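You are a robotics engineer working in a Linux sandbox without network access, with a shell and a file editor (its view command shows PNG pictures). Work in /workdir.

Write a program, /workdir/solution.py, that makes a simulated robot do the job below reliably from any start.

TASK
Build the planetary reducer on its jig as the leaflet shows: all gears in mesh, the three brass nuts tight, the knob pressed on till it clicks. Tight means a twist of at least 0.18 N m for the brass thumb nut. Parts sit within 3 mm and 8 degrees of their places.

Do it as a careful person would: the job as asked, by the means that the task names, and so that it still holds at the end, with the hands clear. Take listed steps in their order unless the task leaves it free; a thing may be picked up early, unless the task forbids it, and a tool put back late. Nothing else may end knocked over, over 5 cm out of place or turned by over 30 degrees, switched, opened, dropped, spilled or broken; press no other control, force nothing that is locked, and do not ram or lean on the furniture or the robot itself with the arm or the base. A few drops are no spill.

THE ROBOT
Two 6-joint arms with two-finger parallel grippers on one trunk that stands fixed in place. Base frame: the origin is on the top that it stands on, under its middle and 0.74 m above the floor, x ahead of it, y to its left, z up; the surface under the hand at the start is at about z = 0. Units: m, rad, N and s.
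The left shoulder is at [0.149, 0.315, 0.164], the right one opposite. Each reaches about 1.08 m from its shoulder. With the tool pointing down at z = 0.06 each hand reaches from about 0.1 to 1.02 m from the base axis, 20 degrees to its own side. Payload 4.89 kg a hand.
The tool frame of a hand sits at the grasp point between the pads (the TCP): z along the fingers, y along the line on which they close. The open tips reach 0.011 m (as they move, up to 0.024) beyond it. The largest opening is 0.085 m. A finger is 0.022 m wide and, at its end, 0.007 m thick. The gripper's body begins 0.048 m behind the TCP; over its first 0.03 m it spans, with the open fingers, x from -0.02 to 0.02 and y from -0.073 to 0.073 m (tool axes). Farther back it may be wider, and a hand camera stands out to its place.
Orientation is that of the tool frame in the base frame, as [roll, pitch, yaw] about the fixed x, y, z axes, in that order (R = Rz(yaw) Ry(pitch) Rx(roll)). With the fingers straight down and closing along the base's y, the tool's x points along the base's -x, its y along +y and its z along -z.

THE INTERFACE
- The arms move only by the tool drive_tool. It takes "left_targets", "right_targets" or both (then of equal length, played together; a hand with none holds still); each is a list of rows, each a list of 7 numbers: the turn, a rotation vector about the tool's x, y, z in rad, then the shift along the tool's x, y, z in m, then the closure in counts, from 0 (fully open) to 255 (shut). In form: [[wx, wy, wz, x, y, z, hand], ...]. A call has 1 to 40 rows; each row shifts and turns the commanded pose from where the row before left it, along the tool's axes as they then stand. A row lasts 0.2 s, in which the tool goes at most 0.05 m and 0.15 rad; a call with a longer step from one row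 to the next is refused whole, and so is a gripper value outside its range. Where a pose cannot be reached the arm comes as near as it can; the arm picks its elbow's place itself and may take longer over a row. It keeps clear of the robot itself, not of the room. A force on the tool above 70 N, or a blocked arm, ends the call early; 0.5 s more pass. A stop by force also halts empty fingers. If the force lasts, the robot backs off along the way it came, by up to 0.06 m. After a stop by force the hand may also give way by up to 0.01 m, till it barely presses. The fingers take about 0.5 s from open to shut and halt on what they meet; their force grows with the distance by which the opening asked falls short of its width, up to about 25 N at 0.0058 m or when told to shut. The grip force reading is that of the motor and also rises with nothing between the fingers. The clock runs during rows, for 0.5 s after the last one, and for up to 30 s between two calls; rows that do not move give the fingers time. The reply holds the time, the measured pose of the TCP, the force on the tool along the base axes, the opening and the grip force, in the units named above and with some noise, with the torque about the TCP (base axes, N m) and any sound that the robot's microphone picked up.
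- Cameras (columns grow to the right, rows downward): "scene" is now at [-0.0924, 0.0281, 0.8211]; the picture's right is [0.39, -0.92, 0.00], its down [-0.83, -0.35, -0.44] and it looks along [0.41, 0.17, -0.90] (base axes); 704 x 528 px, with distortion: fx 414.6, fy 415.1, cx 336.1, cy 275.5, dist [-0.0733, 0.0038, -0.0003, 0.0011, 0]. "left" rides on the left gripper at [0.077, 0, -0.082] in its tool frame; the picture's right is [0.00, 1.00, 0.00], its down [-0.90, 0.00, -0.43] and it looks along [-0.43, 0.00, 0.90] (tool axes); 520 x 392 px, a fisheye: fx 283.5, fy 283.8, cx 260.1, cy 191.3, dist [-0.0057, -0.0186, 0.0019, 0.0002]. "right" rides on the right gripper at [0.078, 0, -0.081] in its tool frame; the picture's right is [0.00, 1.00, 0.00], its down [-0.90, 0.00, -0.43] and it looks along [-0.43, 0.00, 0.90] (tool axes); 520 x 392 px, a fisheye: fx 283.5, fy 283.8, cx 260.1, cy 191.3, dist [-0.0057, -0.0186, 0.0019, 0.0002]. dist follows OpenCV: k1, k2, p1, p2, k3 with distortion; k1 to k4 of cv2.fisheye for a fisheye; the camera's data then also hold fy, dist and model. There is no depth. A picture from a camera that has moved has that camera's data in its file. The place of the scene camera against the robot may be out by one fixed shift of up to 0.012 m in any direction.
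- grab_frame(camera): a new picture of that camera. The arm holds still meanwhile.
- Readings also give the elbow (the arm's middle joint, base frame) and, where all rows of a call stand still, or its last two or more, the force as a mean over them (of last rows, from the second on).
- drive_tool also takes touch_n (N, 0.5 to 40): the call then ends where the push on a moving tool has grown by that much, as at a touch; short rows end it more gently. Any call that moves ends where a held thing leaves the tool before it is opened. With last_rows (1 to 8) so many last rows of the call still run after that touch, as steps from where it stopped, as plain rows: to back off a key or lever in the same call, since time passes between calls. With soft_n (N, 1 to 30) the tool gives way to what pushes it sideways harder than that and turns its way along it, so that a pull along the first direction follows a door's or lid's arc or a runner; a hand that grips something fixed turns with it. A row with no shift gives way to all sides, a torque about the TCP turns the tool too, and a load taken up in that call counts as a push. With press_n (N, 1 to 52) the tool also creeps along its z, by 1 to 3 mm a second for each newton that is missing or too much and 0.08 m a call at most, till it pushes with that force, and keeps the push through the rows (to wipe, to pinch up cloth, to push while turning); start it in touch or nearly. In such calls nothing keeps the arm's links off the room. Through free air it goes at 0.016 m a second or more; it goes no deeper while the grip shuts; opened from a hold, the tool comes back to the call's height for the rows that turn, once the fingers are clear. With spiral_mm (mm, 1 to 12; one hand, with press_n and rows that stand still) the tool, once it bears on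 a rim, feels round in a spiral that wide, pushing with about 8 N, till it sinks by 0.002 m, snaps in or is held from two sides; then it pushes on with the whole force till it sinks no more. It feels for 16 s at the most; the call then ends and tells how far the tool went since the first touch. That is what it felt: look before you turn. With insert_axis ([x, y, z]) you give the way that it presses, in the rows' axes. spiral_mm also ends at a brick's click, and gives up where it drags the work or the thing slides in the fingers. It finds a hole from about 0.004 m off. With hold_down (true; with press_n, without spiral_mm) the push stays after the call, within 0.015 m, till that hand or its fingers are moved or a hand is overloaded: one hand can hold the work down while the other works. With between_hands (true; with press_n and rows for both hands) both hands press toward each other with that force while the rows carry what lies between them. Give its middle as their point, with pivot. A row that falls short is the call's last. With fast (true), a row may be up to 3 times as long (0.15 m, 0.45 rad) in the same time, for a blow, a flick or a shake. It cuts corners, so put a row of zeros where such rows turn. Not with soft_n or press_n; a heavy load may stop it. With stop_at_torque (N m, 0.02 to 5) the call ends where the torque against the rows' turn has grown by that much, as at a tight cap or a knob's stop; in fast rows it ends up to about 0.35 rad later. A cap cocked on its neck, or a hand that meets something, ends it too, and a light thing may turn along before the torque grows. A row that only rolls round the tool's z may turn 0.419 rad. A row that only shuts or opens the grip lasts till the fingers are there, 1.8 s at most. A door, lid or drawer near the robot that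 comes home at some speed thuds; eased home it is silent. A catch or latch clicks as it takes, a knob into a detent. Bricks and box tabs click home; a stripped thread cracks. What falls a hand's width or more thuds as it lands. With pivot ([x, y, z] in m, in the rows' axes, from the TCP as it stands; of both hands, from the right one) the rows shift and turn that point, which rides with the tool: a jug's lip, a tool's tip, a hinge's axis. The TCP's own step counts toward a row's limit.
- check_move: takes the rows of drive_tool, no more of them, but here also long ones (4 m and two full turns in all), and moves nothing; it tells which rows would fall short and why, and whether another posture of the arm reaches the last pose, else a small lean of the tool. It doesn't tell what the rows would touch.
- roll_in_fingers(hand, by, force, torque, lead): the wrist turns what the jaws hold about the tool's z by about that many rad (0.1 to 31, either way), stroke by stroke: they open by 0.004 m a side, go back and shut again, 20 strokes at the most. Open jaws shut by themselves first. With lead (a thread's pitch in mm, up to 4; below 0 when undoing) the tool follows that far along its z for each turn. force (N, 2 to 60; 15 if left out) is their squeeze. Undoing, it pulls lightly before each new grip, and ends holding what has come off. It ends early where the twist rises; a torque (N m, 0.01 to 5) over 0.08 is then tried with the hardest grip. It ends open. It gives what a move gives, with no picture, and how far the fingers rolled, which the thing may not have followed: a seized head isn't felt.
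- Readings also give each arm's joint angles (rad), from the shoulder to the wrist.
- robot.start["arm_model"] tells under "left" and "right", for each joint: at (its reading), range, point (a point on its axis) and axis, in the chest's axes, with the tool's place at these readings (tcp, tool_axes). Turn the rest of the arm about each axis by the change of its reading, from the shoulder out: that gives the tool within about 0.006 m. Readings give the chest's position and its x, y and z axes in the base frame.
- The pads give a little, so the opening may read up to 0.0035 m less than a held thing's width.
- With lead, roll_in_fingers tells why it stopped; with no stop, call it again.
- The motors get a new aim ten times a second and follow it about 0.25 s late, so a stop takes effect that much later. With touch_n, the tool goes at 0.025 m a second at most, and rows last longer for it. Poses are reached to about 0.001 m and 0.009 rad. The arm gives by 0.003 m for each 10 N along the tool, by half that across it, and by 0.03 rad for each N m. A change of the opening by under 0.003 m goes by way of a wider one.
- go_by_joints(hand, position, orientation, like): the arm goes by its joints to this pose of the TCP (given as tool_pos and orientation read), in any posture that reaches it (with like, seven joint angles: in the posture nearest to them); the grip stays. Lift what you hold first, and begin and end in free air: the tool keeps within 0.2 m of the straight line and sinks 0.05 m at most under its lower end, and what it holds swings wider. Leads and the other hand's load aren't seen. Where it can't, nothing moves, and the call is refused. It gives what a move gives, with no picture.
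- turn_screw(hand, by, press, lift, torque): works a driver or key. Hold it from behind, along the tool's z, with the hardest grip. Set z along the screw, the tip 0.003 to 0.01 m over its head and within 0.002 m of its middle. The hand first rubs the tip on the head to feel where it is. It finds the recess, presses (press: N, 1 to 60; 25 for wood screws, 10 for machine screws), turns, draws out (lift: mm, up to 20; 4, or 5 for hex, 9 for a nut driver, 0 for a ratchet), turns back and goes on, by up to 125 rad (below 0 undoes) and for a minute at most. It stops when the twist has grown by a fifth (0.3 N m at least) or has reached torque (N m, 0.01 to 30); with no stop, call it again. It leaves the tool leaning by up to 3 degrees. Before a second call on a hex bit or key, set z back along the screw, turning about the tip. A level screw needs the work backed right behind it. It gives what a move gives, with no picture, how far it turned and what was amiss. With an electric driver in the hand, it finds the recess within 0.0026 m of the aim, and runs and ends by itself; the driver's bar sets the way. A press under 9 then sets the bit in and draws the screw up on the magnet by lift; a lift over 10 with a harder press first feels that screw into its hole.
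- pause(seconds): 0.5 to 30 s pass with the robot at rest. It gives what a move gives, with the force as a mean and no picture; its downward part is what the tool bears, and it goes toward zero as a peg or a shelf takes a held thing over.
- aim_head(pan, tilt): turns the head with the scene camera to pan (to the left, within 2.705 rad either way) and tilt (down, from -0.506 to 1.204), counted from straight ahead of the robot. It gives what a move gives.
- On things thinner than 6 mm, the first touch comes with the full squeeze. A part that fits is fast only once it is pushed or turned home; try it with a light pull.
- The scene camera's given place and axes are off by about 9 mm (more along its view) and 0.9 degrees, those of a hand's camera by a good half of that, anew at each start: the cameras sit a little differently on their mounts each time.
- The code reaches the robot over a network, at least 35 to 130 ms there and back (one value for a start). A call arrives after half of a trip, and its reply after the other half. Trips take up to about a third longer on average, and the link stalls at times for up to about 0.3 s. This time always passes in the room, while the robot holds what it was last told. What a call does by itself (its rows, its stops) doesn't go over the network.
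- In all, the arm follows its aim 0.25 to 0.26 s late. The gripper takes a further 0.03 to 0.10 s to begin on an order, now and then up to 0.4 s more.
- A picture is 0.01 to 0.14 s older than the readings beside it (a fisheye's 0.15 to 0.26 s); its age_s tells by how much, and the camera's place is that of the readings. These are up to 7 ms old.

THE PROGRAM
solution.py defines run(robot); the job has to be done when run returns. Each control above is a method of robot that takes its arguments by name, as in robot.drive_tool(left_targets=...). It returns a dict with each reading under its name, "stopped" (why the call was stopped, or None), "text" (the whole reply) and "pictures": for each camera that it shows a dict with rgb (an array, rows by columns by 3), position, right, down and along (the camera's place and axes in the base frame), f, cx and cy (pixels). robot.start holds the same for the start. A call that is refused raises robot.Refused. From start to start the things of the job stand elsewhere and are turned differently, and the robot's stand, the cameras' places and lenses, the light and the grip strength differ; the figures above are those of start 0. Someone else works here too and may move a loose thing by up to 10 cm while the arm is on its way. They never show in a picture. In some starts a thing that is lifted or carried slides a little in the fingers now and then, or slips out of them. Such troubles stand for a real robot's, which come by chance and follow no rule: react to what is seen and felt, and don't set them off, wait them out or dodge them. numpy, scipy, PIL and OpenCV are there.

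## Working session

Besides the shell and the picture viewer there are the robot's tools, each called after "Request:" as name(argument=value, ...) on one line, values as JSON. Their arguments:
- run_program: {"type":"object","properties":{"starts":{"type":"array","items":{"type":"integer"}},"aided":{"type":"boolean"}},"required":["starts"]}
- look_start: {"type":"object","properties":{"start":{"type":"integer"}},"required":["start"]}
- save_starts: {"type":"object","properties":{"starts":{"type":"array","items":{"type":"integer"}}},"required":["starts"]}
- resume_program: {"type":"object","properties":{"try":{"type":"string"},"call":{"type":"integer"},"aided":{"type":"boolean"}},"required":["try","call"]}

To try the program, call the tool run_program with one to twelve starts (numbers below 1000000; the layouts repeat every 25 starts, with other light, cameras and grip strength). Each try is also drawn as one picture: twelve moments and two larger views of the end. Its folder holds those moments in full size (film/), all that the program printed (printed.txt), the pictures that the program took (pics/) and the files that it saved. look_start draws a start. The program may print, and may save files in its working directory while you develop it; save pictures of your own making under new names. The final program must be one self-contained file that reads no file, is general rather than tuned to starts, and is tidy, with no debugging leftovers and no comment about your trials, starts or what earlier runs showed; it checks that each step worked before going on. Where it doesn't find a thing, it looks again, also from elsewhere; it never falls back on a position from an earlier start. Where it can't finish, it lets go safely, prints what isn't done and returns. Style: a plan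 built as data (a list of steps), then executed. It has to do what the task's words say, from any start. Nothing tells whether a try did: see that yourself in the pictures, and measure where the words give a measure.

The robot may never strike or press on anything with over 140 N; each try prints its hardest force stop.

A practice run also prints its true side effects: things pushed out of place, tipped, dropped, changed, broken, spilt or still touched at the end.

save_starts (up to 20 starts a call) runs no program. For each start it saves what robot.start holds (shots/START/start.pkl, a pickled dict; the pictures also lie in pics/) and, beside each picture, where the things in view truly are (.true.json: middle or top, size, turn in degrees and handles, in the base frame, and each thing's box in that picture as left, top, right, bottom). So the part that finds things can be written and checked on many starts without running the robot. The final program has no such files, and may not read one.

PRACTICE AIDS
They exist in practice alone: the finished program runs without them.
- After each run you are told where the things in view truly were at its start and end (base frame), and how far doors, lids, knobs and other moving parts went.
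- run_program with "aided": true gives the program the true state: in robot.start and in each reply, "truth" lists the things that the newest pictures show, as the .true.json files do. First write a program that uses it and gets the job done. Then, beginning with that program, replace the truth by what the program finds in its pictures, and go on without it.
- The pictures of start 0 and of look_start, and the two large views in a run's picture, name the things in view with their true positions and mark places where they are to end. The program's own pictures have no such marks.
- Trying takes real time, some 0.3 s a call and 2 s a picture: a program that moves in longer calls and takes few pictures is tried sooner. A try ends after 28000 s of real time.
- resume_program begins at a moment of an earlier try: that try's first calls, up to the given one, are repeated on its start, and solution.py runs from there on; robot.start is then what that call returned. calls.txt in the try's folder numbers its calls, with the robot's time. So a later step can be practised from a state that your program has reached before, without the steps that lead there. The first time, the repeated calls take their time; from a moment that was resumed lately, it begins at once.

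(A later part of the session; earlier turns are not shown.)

```bash
cd /workdir && ls -la dev dev/src && cat dev/build.sh && cat dev/src/0_head.py dev/src/1_shapes.py
```

```text
dev:
total 72
drwxr-xr-x 3 agent agent 4096 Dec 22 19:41 .
drwxr-xr-x 8 agent agent 4096 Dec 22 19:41 ..
-rw-r--r-- 1 agent agent 1803 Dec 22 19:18 ba0.py
-rw-r--r-- 1 agent agent 2157 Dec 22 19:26 base.py
-rwxr-xr-x 1 agent agent  149 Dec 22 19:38 build.sh
-rw-r--r-- 1 agent agent  293 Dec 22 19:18 cal0.pkl
-rw-r--r-- 1 agent agent 2024 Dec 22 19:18 cam.py
-rw-r--r-- 1 agent agent  980 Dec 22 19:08 e1.py
-rw-r--r-- 1 agent agent 1900 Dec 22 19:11 e2.py
-rw-r--r-- 1 agent agent 1235 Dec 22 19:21 e3.py
-rw-r--r-- 1 agent agent 2444 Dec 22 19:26 e4.py
-rw-r--r-- 1 agent agent 4615 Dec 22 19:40 lib.py
-rw-r--r-- 1 agent agent  196 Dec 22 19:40 m0r.pkl
-rw-r--r-- 1 agent agent  671 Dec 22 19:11 mont.py
-rw-r--r-- 1 agent agent  671 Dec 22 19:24 plot.py
drwxr-xr-x 2 agent agent 4096 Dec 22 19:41 src
-rw-r--r-- 1 agent agent  934 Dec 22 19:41 t_collect.py

dev/src:
total 52
drwxr-xr-x 2 agent agent 4096 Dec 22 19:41 .
drwxr-xr-x 3 agent agent 4096 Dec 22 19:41 ..
-rw-r--r-- 1 agent agent 3115 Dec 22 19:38 0_head.py
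-rw-r--r-- 1 agent agent 6847 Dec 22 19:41 1_shapes.py
-rw-r--r-- 1 agent agent 7330 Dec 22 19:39 2_vision.py
-rw-r--r-- 1 agent agent 6533 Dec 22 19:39 3_robot.py
-rw-r--r-- 1 agent agent 4080 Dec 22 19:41 4_bench.py
-rw-r--r-- 1 agent agent 8420 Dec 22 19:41 5_arm.py
#!/bin/bash
cd /workdir/dev; cat src/*.py "$@" > ../solution.py; python3 -m py_compile ../solution.py && wc -l ../solution.py; rm -rf ../__pycache__
"""Builds the planetary reducer on its jig, in the leaflet's order.

The hand cameras survey the bench and are calibrated on the jig.  Every part is
located by fitting its outline to a close picture, measured again in the fingers
and put in under force guard.  Its height and a last picture show whether it sits.
Units are m, rad and N; places are in the base frame unless a name says otherwise.
"""
from collections import namedtuple
from dataclasses import dataclass
from functools import lru_cache

import cv2
import numpy as np
from scipy.optimize import least_squares
from scipy.spatial.transform import Rotation

TAU = 2 * np.pi
UP = np.array([0.0, 0.0, 1.0])


class Trouble(Exception):
    """Something did not go as planned; the step may be tried again."""


class Blocked(Trouble):
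    """A move has no clear way, or was stopped on it."""


class Slipped(Trouble):
    """The part is no longer in the fingers."""


# ---------------------------------------------------------------- geometry

def wrap(angle, period=TAU):
    return (angle + period / 2) % period - period / 2


def heading(angle):
    """Level unit vector, or vectors, at this angle from the base's x."""
    angle = np.asarray(angle, float)
    return np.stack([np.cos(angle), np.sin(angle), np.zeros_like(angle)], -1)


def turned(vector):
    return Rotation.from_rotvec(vector).as_matrix()


def pointing_down(yaw, lean=0.0):
    """Tool axes with the camera looking toward yaw and the fingers leaning that way."""
    return turned(yaw * UP) @ turned([0, -lean, 0]) @ np.diag([-1.0, 1.0, -1.0])


def norm(vectors):
    return np.linalg.norm(vectors, axis=-1)


@dataclass
class Pose:
    """A place p and axes R."""
    p: np.ndarray
    R: np.ndarray

    @staticmethod
    def level(x, y, z, yaw=0.0):
        return Pose(np.array([x, y, z], float), turned(yaw * UP))

    @property
    def yaw(self):
        return np.arctan2(self.R[1, 0], self.R[0, 0])

    @property
    def tilt(self):
        return np.arccos(min(1.0, abs(self.R[2, 2])))

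    def __matmul__(self, other):
        return Pose(self.p + self.R @ other.p, self.R @ other.R)

    def inverse(self):
        return Pose(-self.R.T @ self.p, self.R.T)

    def apply(self, points):
        return np.asarray(points) @ self.R.T + self.p

    def shifted(self, by):
        return Pose(self.p + by, self.R)

    def at_height(self, z):
        return self.shifted((z - self.p[2]) * UP)

    def spun(self, angle, about=None):
        """Turned about the upright line through a point, or through its own place."""
        about = self.p if about is None else about
        spin = turned(angle * UP)
        return Pose(about + spin @ (self.p - about), spin @ self.R)


def line(start, end, step=0.03, turn=0.13):
    """Evenly spaced poses on the straight way to end, without start."""
    spin = Rotation.from_matrix(start.R.T @ end.R).as_rotvec()
    count = int(np.ceil(max(norm(end.p - start.p) / step, norm(spin) / turn, 1e-9)))
    return [Pose(start.p + (end.p - start.p) * s, start.R @ turned(spin * s))
            for s in np.arange(1, count + 1) / count]


# ---------------------------------------------------------------- the kit

STUD_RADIUS, PIN_RADIUS = 0.052, 0.024
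STUD_TOP, JIG_TOP = 0.083, 0.012
JIG_MIDDLE, JIG_HALF = np.array([0.0039, 0.0]), np.array([0.066, 0.068])
THIRDS = np.arange(3) * TAU / 3
TOOTH, RING_TOOTH = TAU / 12, TAU / 36


def resampled(polygon, spacing=0.0008):
    closed = np.vstack([polygon, polygon[:1]])
    run = np.concatenate([[0], np.cumsum(norm(np.diff(closed, axis=0)))])
    at = np.linspace(0, run[-1], int(run[-1] / spacing), endpoint=False)
    return np.stack([np.interp(at, run, closed[:, i]) for i in (0, 1)], -1)


def circle(radius, centre=(0, 0)):
    return np.asarray(centre)[:2] + radius * heading(np.linspace(0, TAU, 180, endpoint=False))[:, :2]


def toothed(count, flank):
    """Outline with a tooth along x; flank lists (radius, half width) from root to tip."""
    side = [(r, half / r) for r, half in flank]
    tooth = [(r, -a) for r, a in side] + side[::-1]
    return np.array([r * heading(a + k * TAU / count)[:2] for k in range(count) for r, a in tooth])


def rounded_plate(middle, half, radius):
    corners = middle + np.array([[1, 1], [-1, 1], [-1, -1], [1, -1]]) * (half - radius)
    return np.vstack([circle(radius, corner)[45 * k:45 * k + 45] for k, corner in enumerate(corners)])


def eared():
    """The round outline with three ears, one along x, that housing, rings and cover share."""
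    end = [STUD_RADIUS, 0] + 0.008 * heading(np.linspace(-1.42, 1.42, 25))[:, :2]
    third = np.vstack([end, 0.044 * heading(np.linspace(0.215, TAU / 3 - 0.215, 60))[:, :2]])
    return np.vstack([third @ turned(a * UP)[:2, :2].T for a in THIRDS])


class Shape:
    """A solid of upright prisms (bottom, top, outline, holes) and the edges it shows.

    posts are round prisms (centre, radius, bottom, top) whose sides count as edges too.
    period is the turn after which the solid looks the same; 0 for a round one.
    """
    CELL = 0.00025

    def __init__(self, prisms, posts=(), period=0.0):
        self.posts, self.period = posts, period
        prisms = list(prisms) + [(z0, z1, circle(r, c), []) for c, r, z0, z1 in posts]
        self.height = max(prism[1] for prism in prisms)
        self.radius = max(norm(prism[2]).max() for prism in prisms)
        self.middle = int(self.radius / self.CELL) + 4
        size = (2 * self.middle + 1,) * 2
        self.floor, self.roof = np.full(size, np.inf), np.full(size, -np.inf)
        rims = []
        for z0, z1, outline, holes in prisms:
            contours = [outline] + [hole[::-1] for hole in holes]
            cells = [np.round((c / self.CELL + self.middle) * 16).astype(np.int32) for c in contours]
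            inside = cv2.fillPoly(np.zeros(size, np.uint8), cells, 1, shift=4) > 0
            self.floor[inside] = np.minimum(self.floor[inside], z0)
            self.roof[inside] = np.maximum(self.roof[inside], z1)
            for contour in contours:
                points = resampled(contour, 0.0006 + self.radius / 80)
                along = np.roll(points, -1, 0) - np.roll(points, 1, 0)
                along /= norm(along)[:, None]
                for z, other in ((z1, z0), (z0, z1)):
                    rims.append(np.column_stack([points, np.full(len(points), z), along,
                                                 np.full(len(points), other - z)]))
        self.rims = np.vstack(rims)

    def covers(self, points, eye):
        """Which points the solid hides from the eye (both in its own frame)."""
        rays = eye - points
        reach = np.minimum((self.height - points[:, 2]) / np.maximum(rays[:, 2], 1e-6), 1.0)
        shares = np.linspace(0.01, 1, 12 + int(self.height / 0.003))[:, None, None]
        way = points + shares * rays * reach[:, None]
        cells = np.clip(np.round(way[..., :2] / self.CELL).astype(int) + self.middle, 0, 2 * self.middle)
        column, row, z = cells[..., 0], cells[..., 1], way[..., 2]
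        return ((self.floor[row, column] < z) & (z < self.roof[row, column] - 1e-5)).any(0)

    def edges(self, eye):
        """Points and directions of the edges seen from the eye, and which are outlines."""
        points, wall = self.rims[:, :3], self.rims[:, 5]
        along = np.column_stack([self.rims[:, 3:5], np.zeros(len(wall))])
        outward = np.cross(along, UP)
        rays = eye - points
        wall_seen = (outward * rays).sum(1) * np.abs(wall) / (rays * rays).sum(1)
        outline = (wall_seen < 0) == (wall < 0)
        keep = outline | (wall_seen > 0.014)
        found = [(points[keep], along[keep], outward[keep], outline[keep])]
        for centre, radius, z0, z1 in self.posts:
            across = np.cross(eye - centre, UP)
            across /= norm(across) + 1e-9
            axis = centre + np.arange(z0 + 0.001, z1 - 0.001, 0.001)[:, None] * UP
            ones = np.ones((len(axis), 1))
            found += [(axis + radius * out, ones * UP, ones * out, ones[:, 0] > 0) for out in (across, -across)]
        points, along, outward, outline = (np.concatenate(column) for column in zip(*found))
        seen = ~self.covers(points + 0.0004 * outward, eye)
        return points[seen], along[seen], outline[seen]


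def make_shapes():
    centre = np.zeros(3)
    studs, pins = STUD_RADIUS * heading(THIRDS), PIN_RADIUS * heading(THIRDS)
    ear_holes = [circle(0.0033, stud) for stud in studs]
    teeth = toothed(12, [(0.0095, 0.0017), (0.0115, 0.00155), (0.0126, 0.00115), (0.0136, 0.0006)])
    gaps = toothed(36, [(0.0345, 0.0023), (0.0365, 0.0015), (0.0385, 0.0006)])
    return {
        "jig": Shape([(0, JIG_TOP, rounded_plate(JIG_MIDDLE, JIG_HALF, 0.008), [circle(0.012)])],
                     [(stud, 0.0027, JIG_TOP, STUD_TOP) for stud in studs], TAU),
        "housing": Shape([(0, 0.017, eared(), ear_holes + [circle(0.037)])], period=TAU / 3),
        "ring": Shape([(0, 0.019, eared(), ear_holes + [gaps])], period=TAU / 3),
        "cover": Shape([(0, 0.008, eared(), ear_holes + [circle(0.0052)])], period=TAU / 3),
        "bearing": Shape([(0, 0.013, circle(0.016), [circle(0.0075)])]),
        "planet": Shape([(0, 0.012, teeth, [circle(0.0043)])], period=TOOTH),
        "sun": Shape([(0, 0.012, teeth, [])], [(centre, 0.0045, 0.012, 0.033)], TOOTH),
        "output carrier": Shape([(0.020, 0.026, circle(0.0295), [])],
                                [(pin, 0.004, 0.026, 0.038) for pin in pins] + [(centre, 0.003, 0.026, 0.032)],
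                                TAU / 3),
        "middle carrier": Shape([(0.012, 0.018, circle(0.0295), [])],
                                [(pin, 0.004, 0.018, 0.030) for pin in pins] + [(centre, 0.003, 0.018, 0.024)],
                                TAU / 3),
        "nut": Shape([(0.005, 0.015, circle(0.013), [circle(0.003)])]),
        "knob": Shape([(0, 0.017, circle(0.015), [])]),
    }


SHAPES = make_shapes()
```

```bash
cd /workdir && cat dev/src/2_vision.py dev/src/3_robot.py
```

```text
# ---------------------------------------------------------------- pictures

class View:
    """A hand camera's picture.  mount corrects the camera's given place (shift, turn)."""

    def __init__(self, picture, mount, tool, balls):
        self.picture, self.tool, self.balls = picture, tool, balls
        self.rgb = picture["rgb"].astype(np.float32)
        self.tone = cv2.GaussianBlur(np.sqrt(self.rgb + 6), (0, 0), 0.6)
        axes = np.array([picture["right"], picture["down"], picture["along"]], float).T
        self.given = Pose(np.array(picture["position"], float), Rotation.from_matrix(axes).as_matrix())
        self.set_mount(mount)

    def set_mount(self, mount):
        self.camera = self.given @ Pose(mount[:3], turned(mount[3:]))

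    def project(self, points):
        local = (points - self.camera.p) @ self.camera.R
        off_axis = norm(local[..., :2]) + 1e-12
        angle = np.arctan2(off_axis, local[..., 2])
        bent = angle * np.polyval([*self.picture["dist"][::-1], 1], np.minimum(angle, 1.3) ** 2)
        focal = np.array([self.picture["f"], self.picture["fy"]])
        return local[..., :2] * (bent / off_axis)[..., None] * focal + [self.picture["cx"], self.picture["cy"]]

    def shows(self, points, margin=0.0):
        """Which points lie within the picture and are not behind the robot."""
        pixels = self.project(points)
        size = np.array(self.rgb.shape[1::-1])
        seen = (((pixels > 4) & (pixels < size - 5)).all(-1)
                & (norm(pixels - size / 2) < 0.54 * size[0]))
        rays, centres = points[seen] - self.camera.p, self.balls[:, :3] - self.camera.p
        length = norm(rays)[:, None]
        ahead = np.clip(rays @ centres.T / length, 0, None)
        miss = (centres * centres).sum(1) - ahead ** 2 - (self.balls[:, 3] + margin * ahead) ** 2
        seen[seen] = ~((miss < 0) & (ahead < length) & (norm(centres) > 0.06)).any(1)
        return seen

    def sample(self, image, pixels):
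        pixels = pixels.astype(np.float32)
        return cv2.remap(image, pixels[..., 0], pixels[..., 1], cv2.INTER_LINEAR)

    def contrast(self, pixels, normals):
        """How sharply the colour changes across an edge at these pixels."""
        return norm(self.sample(self.tone, pixels + 0.75 * normals)
                    - self.sample(self.tone, pixels - 0.75 * normals))

    def edges(self, shape, pose, screens=()):
        """The shape's visible edge points (own frame), their pixels, normals and outline flags.

        screens are (shape, pose) pairs that may stand in the way.
        """
        points, along, outline = shape.edges(pose.inverse().apply(self.camera.p))
        placed = pose.apply(points)
        seen = self.shows(placed)
        for screen, at in screens:
            into = at.inverse()
            seen &= ~screen.covers(into.apply(placed), into.apply(self.camera.p))
        pixels = self.project(placed[seen])
        ahead = self.project(pose.apply(points[seen] + 0.0002 * along[seen])) - pixels
        normals = ahead[:, ::-1] * [1, -1] / (norm(ahead)[:, None] + 1e-12)
        return points[seen], pixels, normals, outline[seen]

    def trace(self, shape, pose, span, screens=()):
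        """For each visible edge point, the sharpest edge within span pixels and its weight."""
        points, pixels, normals, outline = self.edges(shape, pose, screens)
        if len(points) < 12:
            raise Trouble("the part is hidden from the camera")
        offsets = np.arange(-span - 0.5, span + 0.51, 0.5)
        sharp = self.contrast(pixels[:, None] + offsets[:, None] * normals[:, None], normals[:, None])
        before, peak, after = sharp[:, :-2], sharp[:, 1:-1], sharp[:, 2:]
        merit = np.where((peak >= before) & (peak > after), peak, 0) * np.exp(-(offsets[1:-1] / span) ** 2)
        best = np.arange(len(points)), merit.argmax(1)
        bend = np.minimum(before[best] - 2 * peak[best] + after[best], -1e-6)
        offset = offsets[1:-1][best[1]] + np.clip(0.25 * (before[best] - after[best]) / bend, -0.25, 0.25)
        weight = np.clip((peak[best] - FAINT_EDGE) / FAINT_EDGE, 0, 1) * (merit[best] > 0)
        return Trace(points, pixels + offset[:, None] * normals, normals, offset, weight, outline)


FAINT_EDGE = 0.2
Trace = namedtuple("Trace", "points pixels normals offset weight outline")
Fit = namedtuple("Fit", "pose support")


def search(view, shape, pose, span, turn=None, screens=()):
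    """The level shift within span, and the turn, that put the shape's outline on edges."""
    step = 1.3 * norm(pose.p - view.camera.p) / view.picture["f"]
    grid = np.arange(-np.ceil(span / step), np.ceil(span / step) + 1) * step
    shifts = np.array([(x, y, 0) for x in grid for y in grid])
    turn = shape.period / 2 if turn is None else turn
    best, best_score = pose, -1
    for angle in np.linspace(-turn, turn, 1 + 2 * int(np.ceil(turn * shape.radius / step / 1.6))):
        trial = pose.spun(angle)
        points, _, normals, outline = view.edges(shape, trial, screens)
        pick = np.flatnonzero(outline)[::1 + outline.sum() // 150]
        if len(pick) < 12:
            continue
        sharp = view.contrast(view.project(trial.apply(points[pick]) + shifts[:, None]), normals[pick])
        scores = (sharp / (sharp + 4 * FAINT_EDGE)).mean(1)
        if scores.max() > best_score:
            best, best_score = trial.shifted(shifts[scores.argmax()]), scores.max()
    return best


def fit(views, shape, pose, freedom, screens=(), mount=None, spans=(3, 2, 1.5, 1.5)):
    """Refines a pose on the edges in the views.

    freedom is how far it is likely off: three shifts and three turns, in the base's axes.
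    With mount, that camera correction is refined too, in place.
    """
    scale = np.concatenate([freedom, np.zeros(6) if mount is None else [0.01] * 3 + [0.015] * 3])
    free = scale > 0
    first_mount = None if mount is None else mount.copy()

    def settle(values):
        change = np.zeros(12)
        change[free] = values * scale[free]
        if mount is not None:
            mount[:] = first_mount + change[6:]
            for view in views:
                view.set_mount(mount)
        return Pose(pose.p + change[:3], turned(change[3:6]) @ pose.R)

    def misses(values):
        placed = settle(values)
        gaps = [((view.project(placed.apply(t.points)) - t.pixels) * t.normals).sum(1)
                for view, t in zip(views, traces)]
        gaps = np.concatenate(gaps)
        return np.concatenate([trust * np.sign(gaps) * np.sqrt(np.log1p((gaps / 0.5) ** 2)), values])

    values = np.zeros(free.sum())
    for span in spans:
        placed = settle(values)
        traces = [view.trace(shape, placed, span, screens) for view in views]
        trust = 0.5 * np.sqrt(np.concatenate([t.weight * np.where(t.outline, 1, 0.4) for t in traces]))
        values = least_squares(misses, values, max_nfev=10, ftol=1e-4).x
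    placed = settle(values)
    return Fit(placed, min(support(view, shape, placed, screens) for view in views))


def support(view, shape, pose, screens=()):
    """The share of the shape's outline that the picture bears out."""
    trace = view.trace(shape, pose, 1.5, screens)
    return np.mean((trace.weight * (np.abs(trace.offset) < 0.9))[trace.outline])


ON_BENCH = np.array([0.003, 0.003, 0, 0, 0, 0.1])


# ---------------------------------------------------------------- the robot's body

OPEN = 0.0853
CAMERA_IN_TOOL = np.array([0.078, 0.0, -0.081])
CAMERA_PITCH = 0.443
SHOULDER_Z, UPPER_ARM, FOREARM = 0.164, 0.425, 0.392
SIDE_OFFSET, WRIST_LINK, HAND_LENGTH = 0.134, 0.1, 0.242


def tip_reach(width):
    """How far the fingertips stand beyond the TCP at this opening."""
    link = 0.05715
    return 0.0243 - link + np.sqrt(link ** 2 - (width / 2 - 0.0059) ** 2)


def hand_balls(width):
    """Balls (x, y, z, radius; tool frame) that fill the fingers, gripper and camera."""
    pad, tip = width / 2, tip_reach(width)
    finger = [(x, pad + 0.0035, tip - 0.0035, 0.0035) for x in (-0.008, 0, 0.008)]
    finger += [(x, pad + 0.007, tip - back, 0.007)
               for x in (-0.0045, 0.0045) for back in (0.013, 0.024, 0.035)]
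    finger += [(x, pad + 0.013, tip - 0.049, 0.012) for x in (-0.007, 0.007)]
    finger += [(0, pad + 0.025, tip - 0.060, 0.0135), (0, 0.045 + width / 6, -0.064, 0.0145)]
    finger += [(x, 0.021, -0.062, 0.014) for x in (-0.007, 0.007)]
    body = [(0, 0, -0.066, 0.018), (0, 0, -0.100, 0.04), (0, 0, -0.135, 0.04),
            (0.050, 0, -0.112, 0.018), (0.086, 0, -0.100, 0.023)]
    return np.array(finger + [(x, -y, z, r) for x, y, z, r in finger] + body)


def rod_balls(start, end, radius, count):
    """A row of balls for each pair of end points."""
    shares = np.linspace(0, 1, count)[:, None]
    centres = np.asarray(start)[..., None, :] * (1 - shares) + np.asarray(end)[..., None, :] * shares
    return np.concatenate([centres, np.full(centres.shape[:-1] + (1,), radius)], -1)


def ball_gaps(some, others):
    """For each of some balls, its gap to the nearest of the others."""
    a, b = some[..., :3], others[..., :3]
    squares = ((a * a).sum(-1)[..., :, None] + (b * b).sum(-1)[..., None, :]
               - 2 * a @ np.swapaxes(b, -1, -2))
    return (np.sqrt(np.maximum(squares, 0)) - others[..., None, :, 3]).min(-1) - some[..., 3]


class Chain:
    """Kinematics of one arm, in the posture it starts in; the left mirrors the right."""

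    def __init__(self, model):
        self.base = np.array([*model["point"][0][:2], 0.0])
        self.mirror = np.array([1.0, np.sign(model["axis"][0][2]), 1.0])
        self.low, self.high = np.delete(np.array(model["range"]), 2, axis=0).T

    def _links(self, q):
        ahead, side = heading(q[:, 0]), heading(q[:, 0] + TAU / 4)

        def in_plane(angle):
            return ahead * np.sin(angle)[:, None] + UP * np.cos(angle)[:, None]

        pitch = q[:, 1] + q[:, 2] - q[:, 3]
        link = in_plane(pitch + TAU / 4)
        z = -in_plane(pitch) * np.sin(q[:, 4:5]) + side * np.cos(q[:, 4:5])
        x = -link * np.cos(q[:, 5:]) - np.cross(z, link) * np.sin(q[:, 5:])
        shoulder = np.zeros_like(ahead) + SHOULDER_Z * UP
        elbow = shoulder + UPPER_ARM * in_plane(q[:, 1])
        wrist = elbow + FOREARM * in_plane(q[:, 1] + q[:, 2])
        points = [self.base + v * self.mirror for v in (shoulder, elbow, wrist)]
        return points + [v * self.mirror for v in (side, link, x, z)]

    def forward(self, q):
        """TCP places and axes for rows of joint angles."""
        _, _, wrist, side, link, x, z = self._links(q)
        places = wrist + SIDE_OFFSET * side + WRIST_LINK * link + HAND_LENGTH * z
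        return places, np.stack([x, np.cross(z, x), z], -1)

    def poses(self, q):
        return [Pose(p, R) for p, R in zip(*self.forward(q))]

    def inverse(self, poses):
        """Rows of joint angles for the poses, or None if one is out of reach."""
        x, z = (np.array([pose.R[:, i] for pose in poses]) * self.mirror for i in (0, 2))
        hand = (np.array([pose.p for pose in poses]) - self.base) * self.mirror - HAND_LENGTH * z
        radius = norm(hand[:, :2])
        if radius.min() < SIDE_OFFSET + 0.02:
            return None
        pan = wrap(np.arctan2(hand[:, 1], hand[:, 0]) - np.arcsin(SIDE_OFFSET / radius))
        ahead, side = heading(pan), heading(pan + TAU / 4)
        link = np.cross(z, side)
        link /= norm(link)[:, None]
        wrist = hand - WRIST_LINK * link
        out, rise = (wrist * ahead).sum(1), wrist[:, 2] - SHOULDER_Z
        bend = (out ** 2 + rise ** 2 - UPPER_ARM ** 2 - FOREARM ** 2) / (2 * UPPER_ARM * FOREARM)
        if bend.max() > np.cos(0.3):
            return None
        elbow = np.arccos(np.maximum(bend, -1))
        lift = np.arctan2(out, rise) - np.arctan2(FOREARM * np.sin(elbow), UPPER_ARM + FOREARM * bend)
        pitch = np.arctan2(-link[:, 2], (link * ahead).sum(1))
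        roll = np.arctan2(-(x * np.cross(z, link)).sum(1), -(x * link).sum(1))
        q = np.stack([pan, lift, elbow, lift + elbow - pitch, np.arccos((z * side).sum(1)), roll], 1)
        within = (q > self.low + 0.05).all() and (q < self.high - 0.05).all()
        return q if within and np.abs(np.diff(q, axis=0)).max(initial=0) < 1 else None

    def balls(self, q, width):
        """Balls that fill the trunk end, the outer links and the hand, for each row of q."""
        shoulder, elbow, wrist, side, link, _, z = self._links(q)
        bend = wrist + SIDE_OFFSET * side
        inner = [rod_balls(shoulder - 0.12 * UP, shoulder, 0.062, 4),
                 rod_balls(shoulder + 0.05 * side, shoulder + 0.15 * side, 0.062, 3),
                 rod_balls(shoulder + 0.138 * side, elbow + 0.138 * side, 0.052, 9)]
        outer = [rod_balls(elbow + 0.01 * side, elbow + 0.15 * side, 0.06, 4),
                 rod_balls(elbow + 0.007 * side, wrist + 0.007 * side, 0.042, 10),
                 rod_balls(wrist - 0.01 * side, bend, 0.043, 5)]
        head = [rod_balls(bend - 0.02 * link, bend + WRIST_LINK * link, 0.043, 4),
                rod_balls(bend + WRIST_LINK * link - 0.02 * z, bend + WRIST_LINK * link + 0.08 * z, 0.043, 4)]
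        hand = self.carried(q, hand_balls(width))
        return np.concatenate(inner, 1), np.concatenate(outer, 1), np.concatenate(head + [hand], 1)

    def carried(self, q, balls):
        """Balls given in the tool frame, as they lie for each row of q."""
        places, axes = self.forward(q)
        centres = places[:, None] + balls[:, :3] @ np.swapaxes(axes, 1, 2)
        return np.concatenate([centres, np.broadcast_to(balls[:, 3:], centres.shape[:2] + (1,))], -1)


MAST = np.concatenate(
    [rod_balls([0, 0, 0.08], [-0.1, 0, 0.8], 0.026, 24), [[-0.15, 0, 0.83, 0.13], [0, 0, 0.012, 0.05]]]
    + [rod_balls([-0.09, y, 0.066], [0.064, y, 0.066], 0.012, 12) for y in (-0.015, 0, 0.015)])
```

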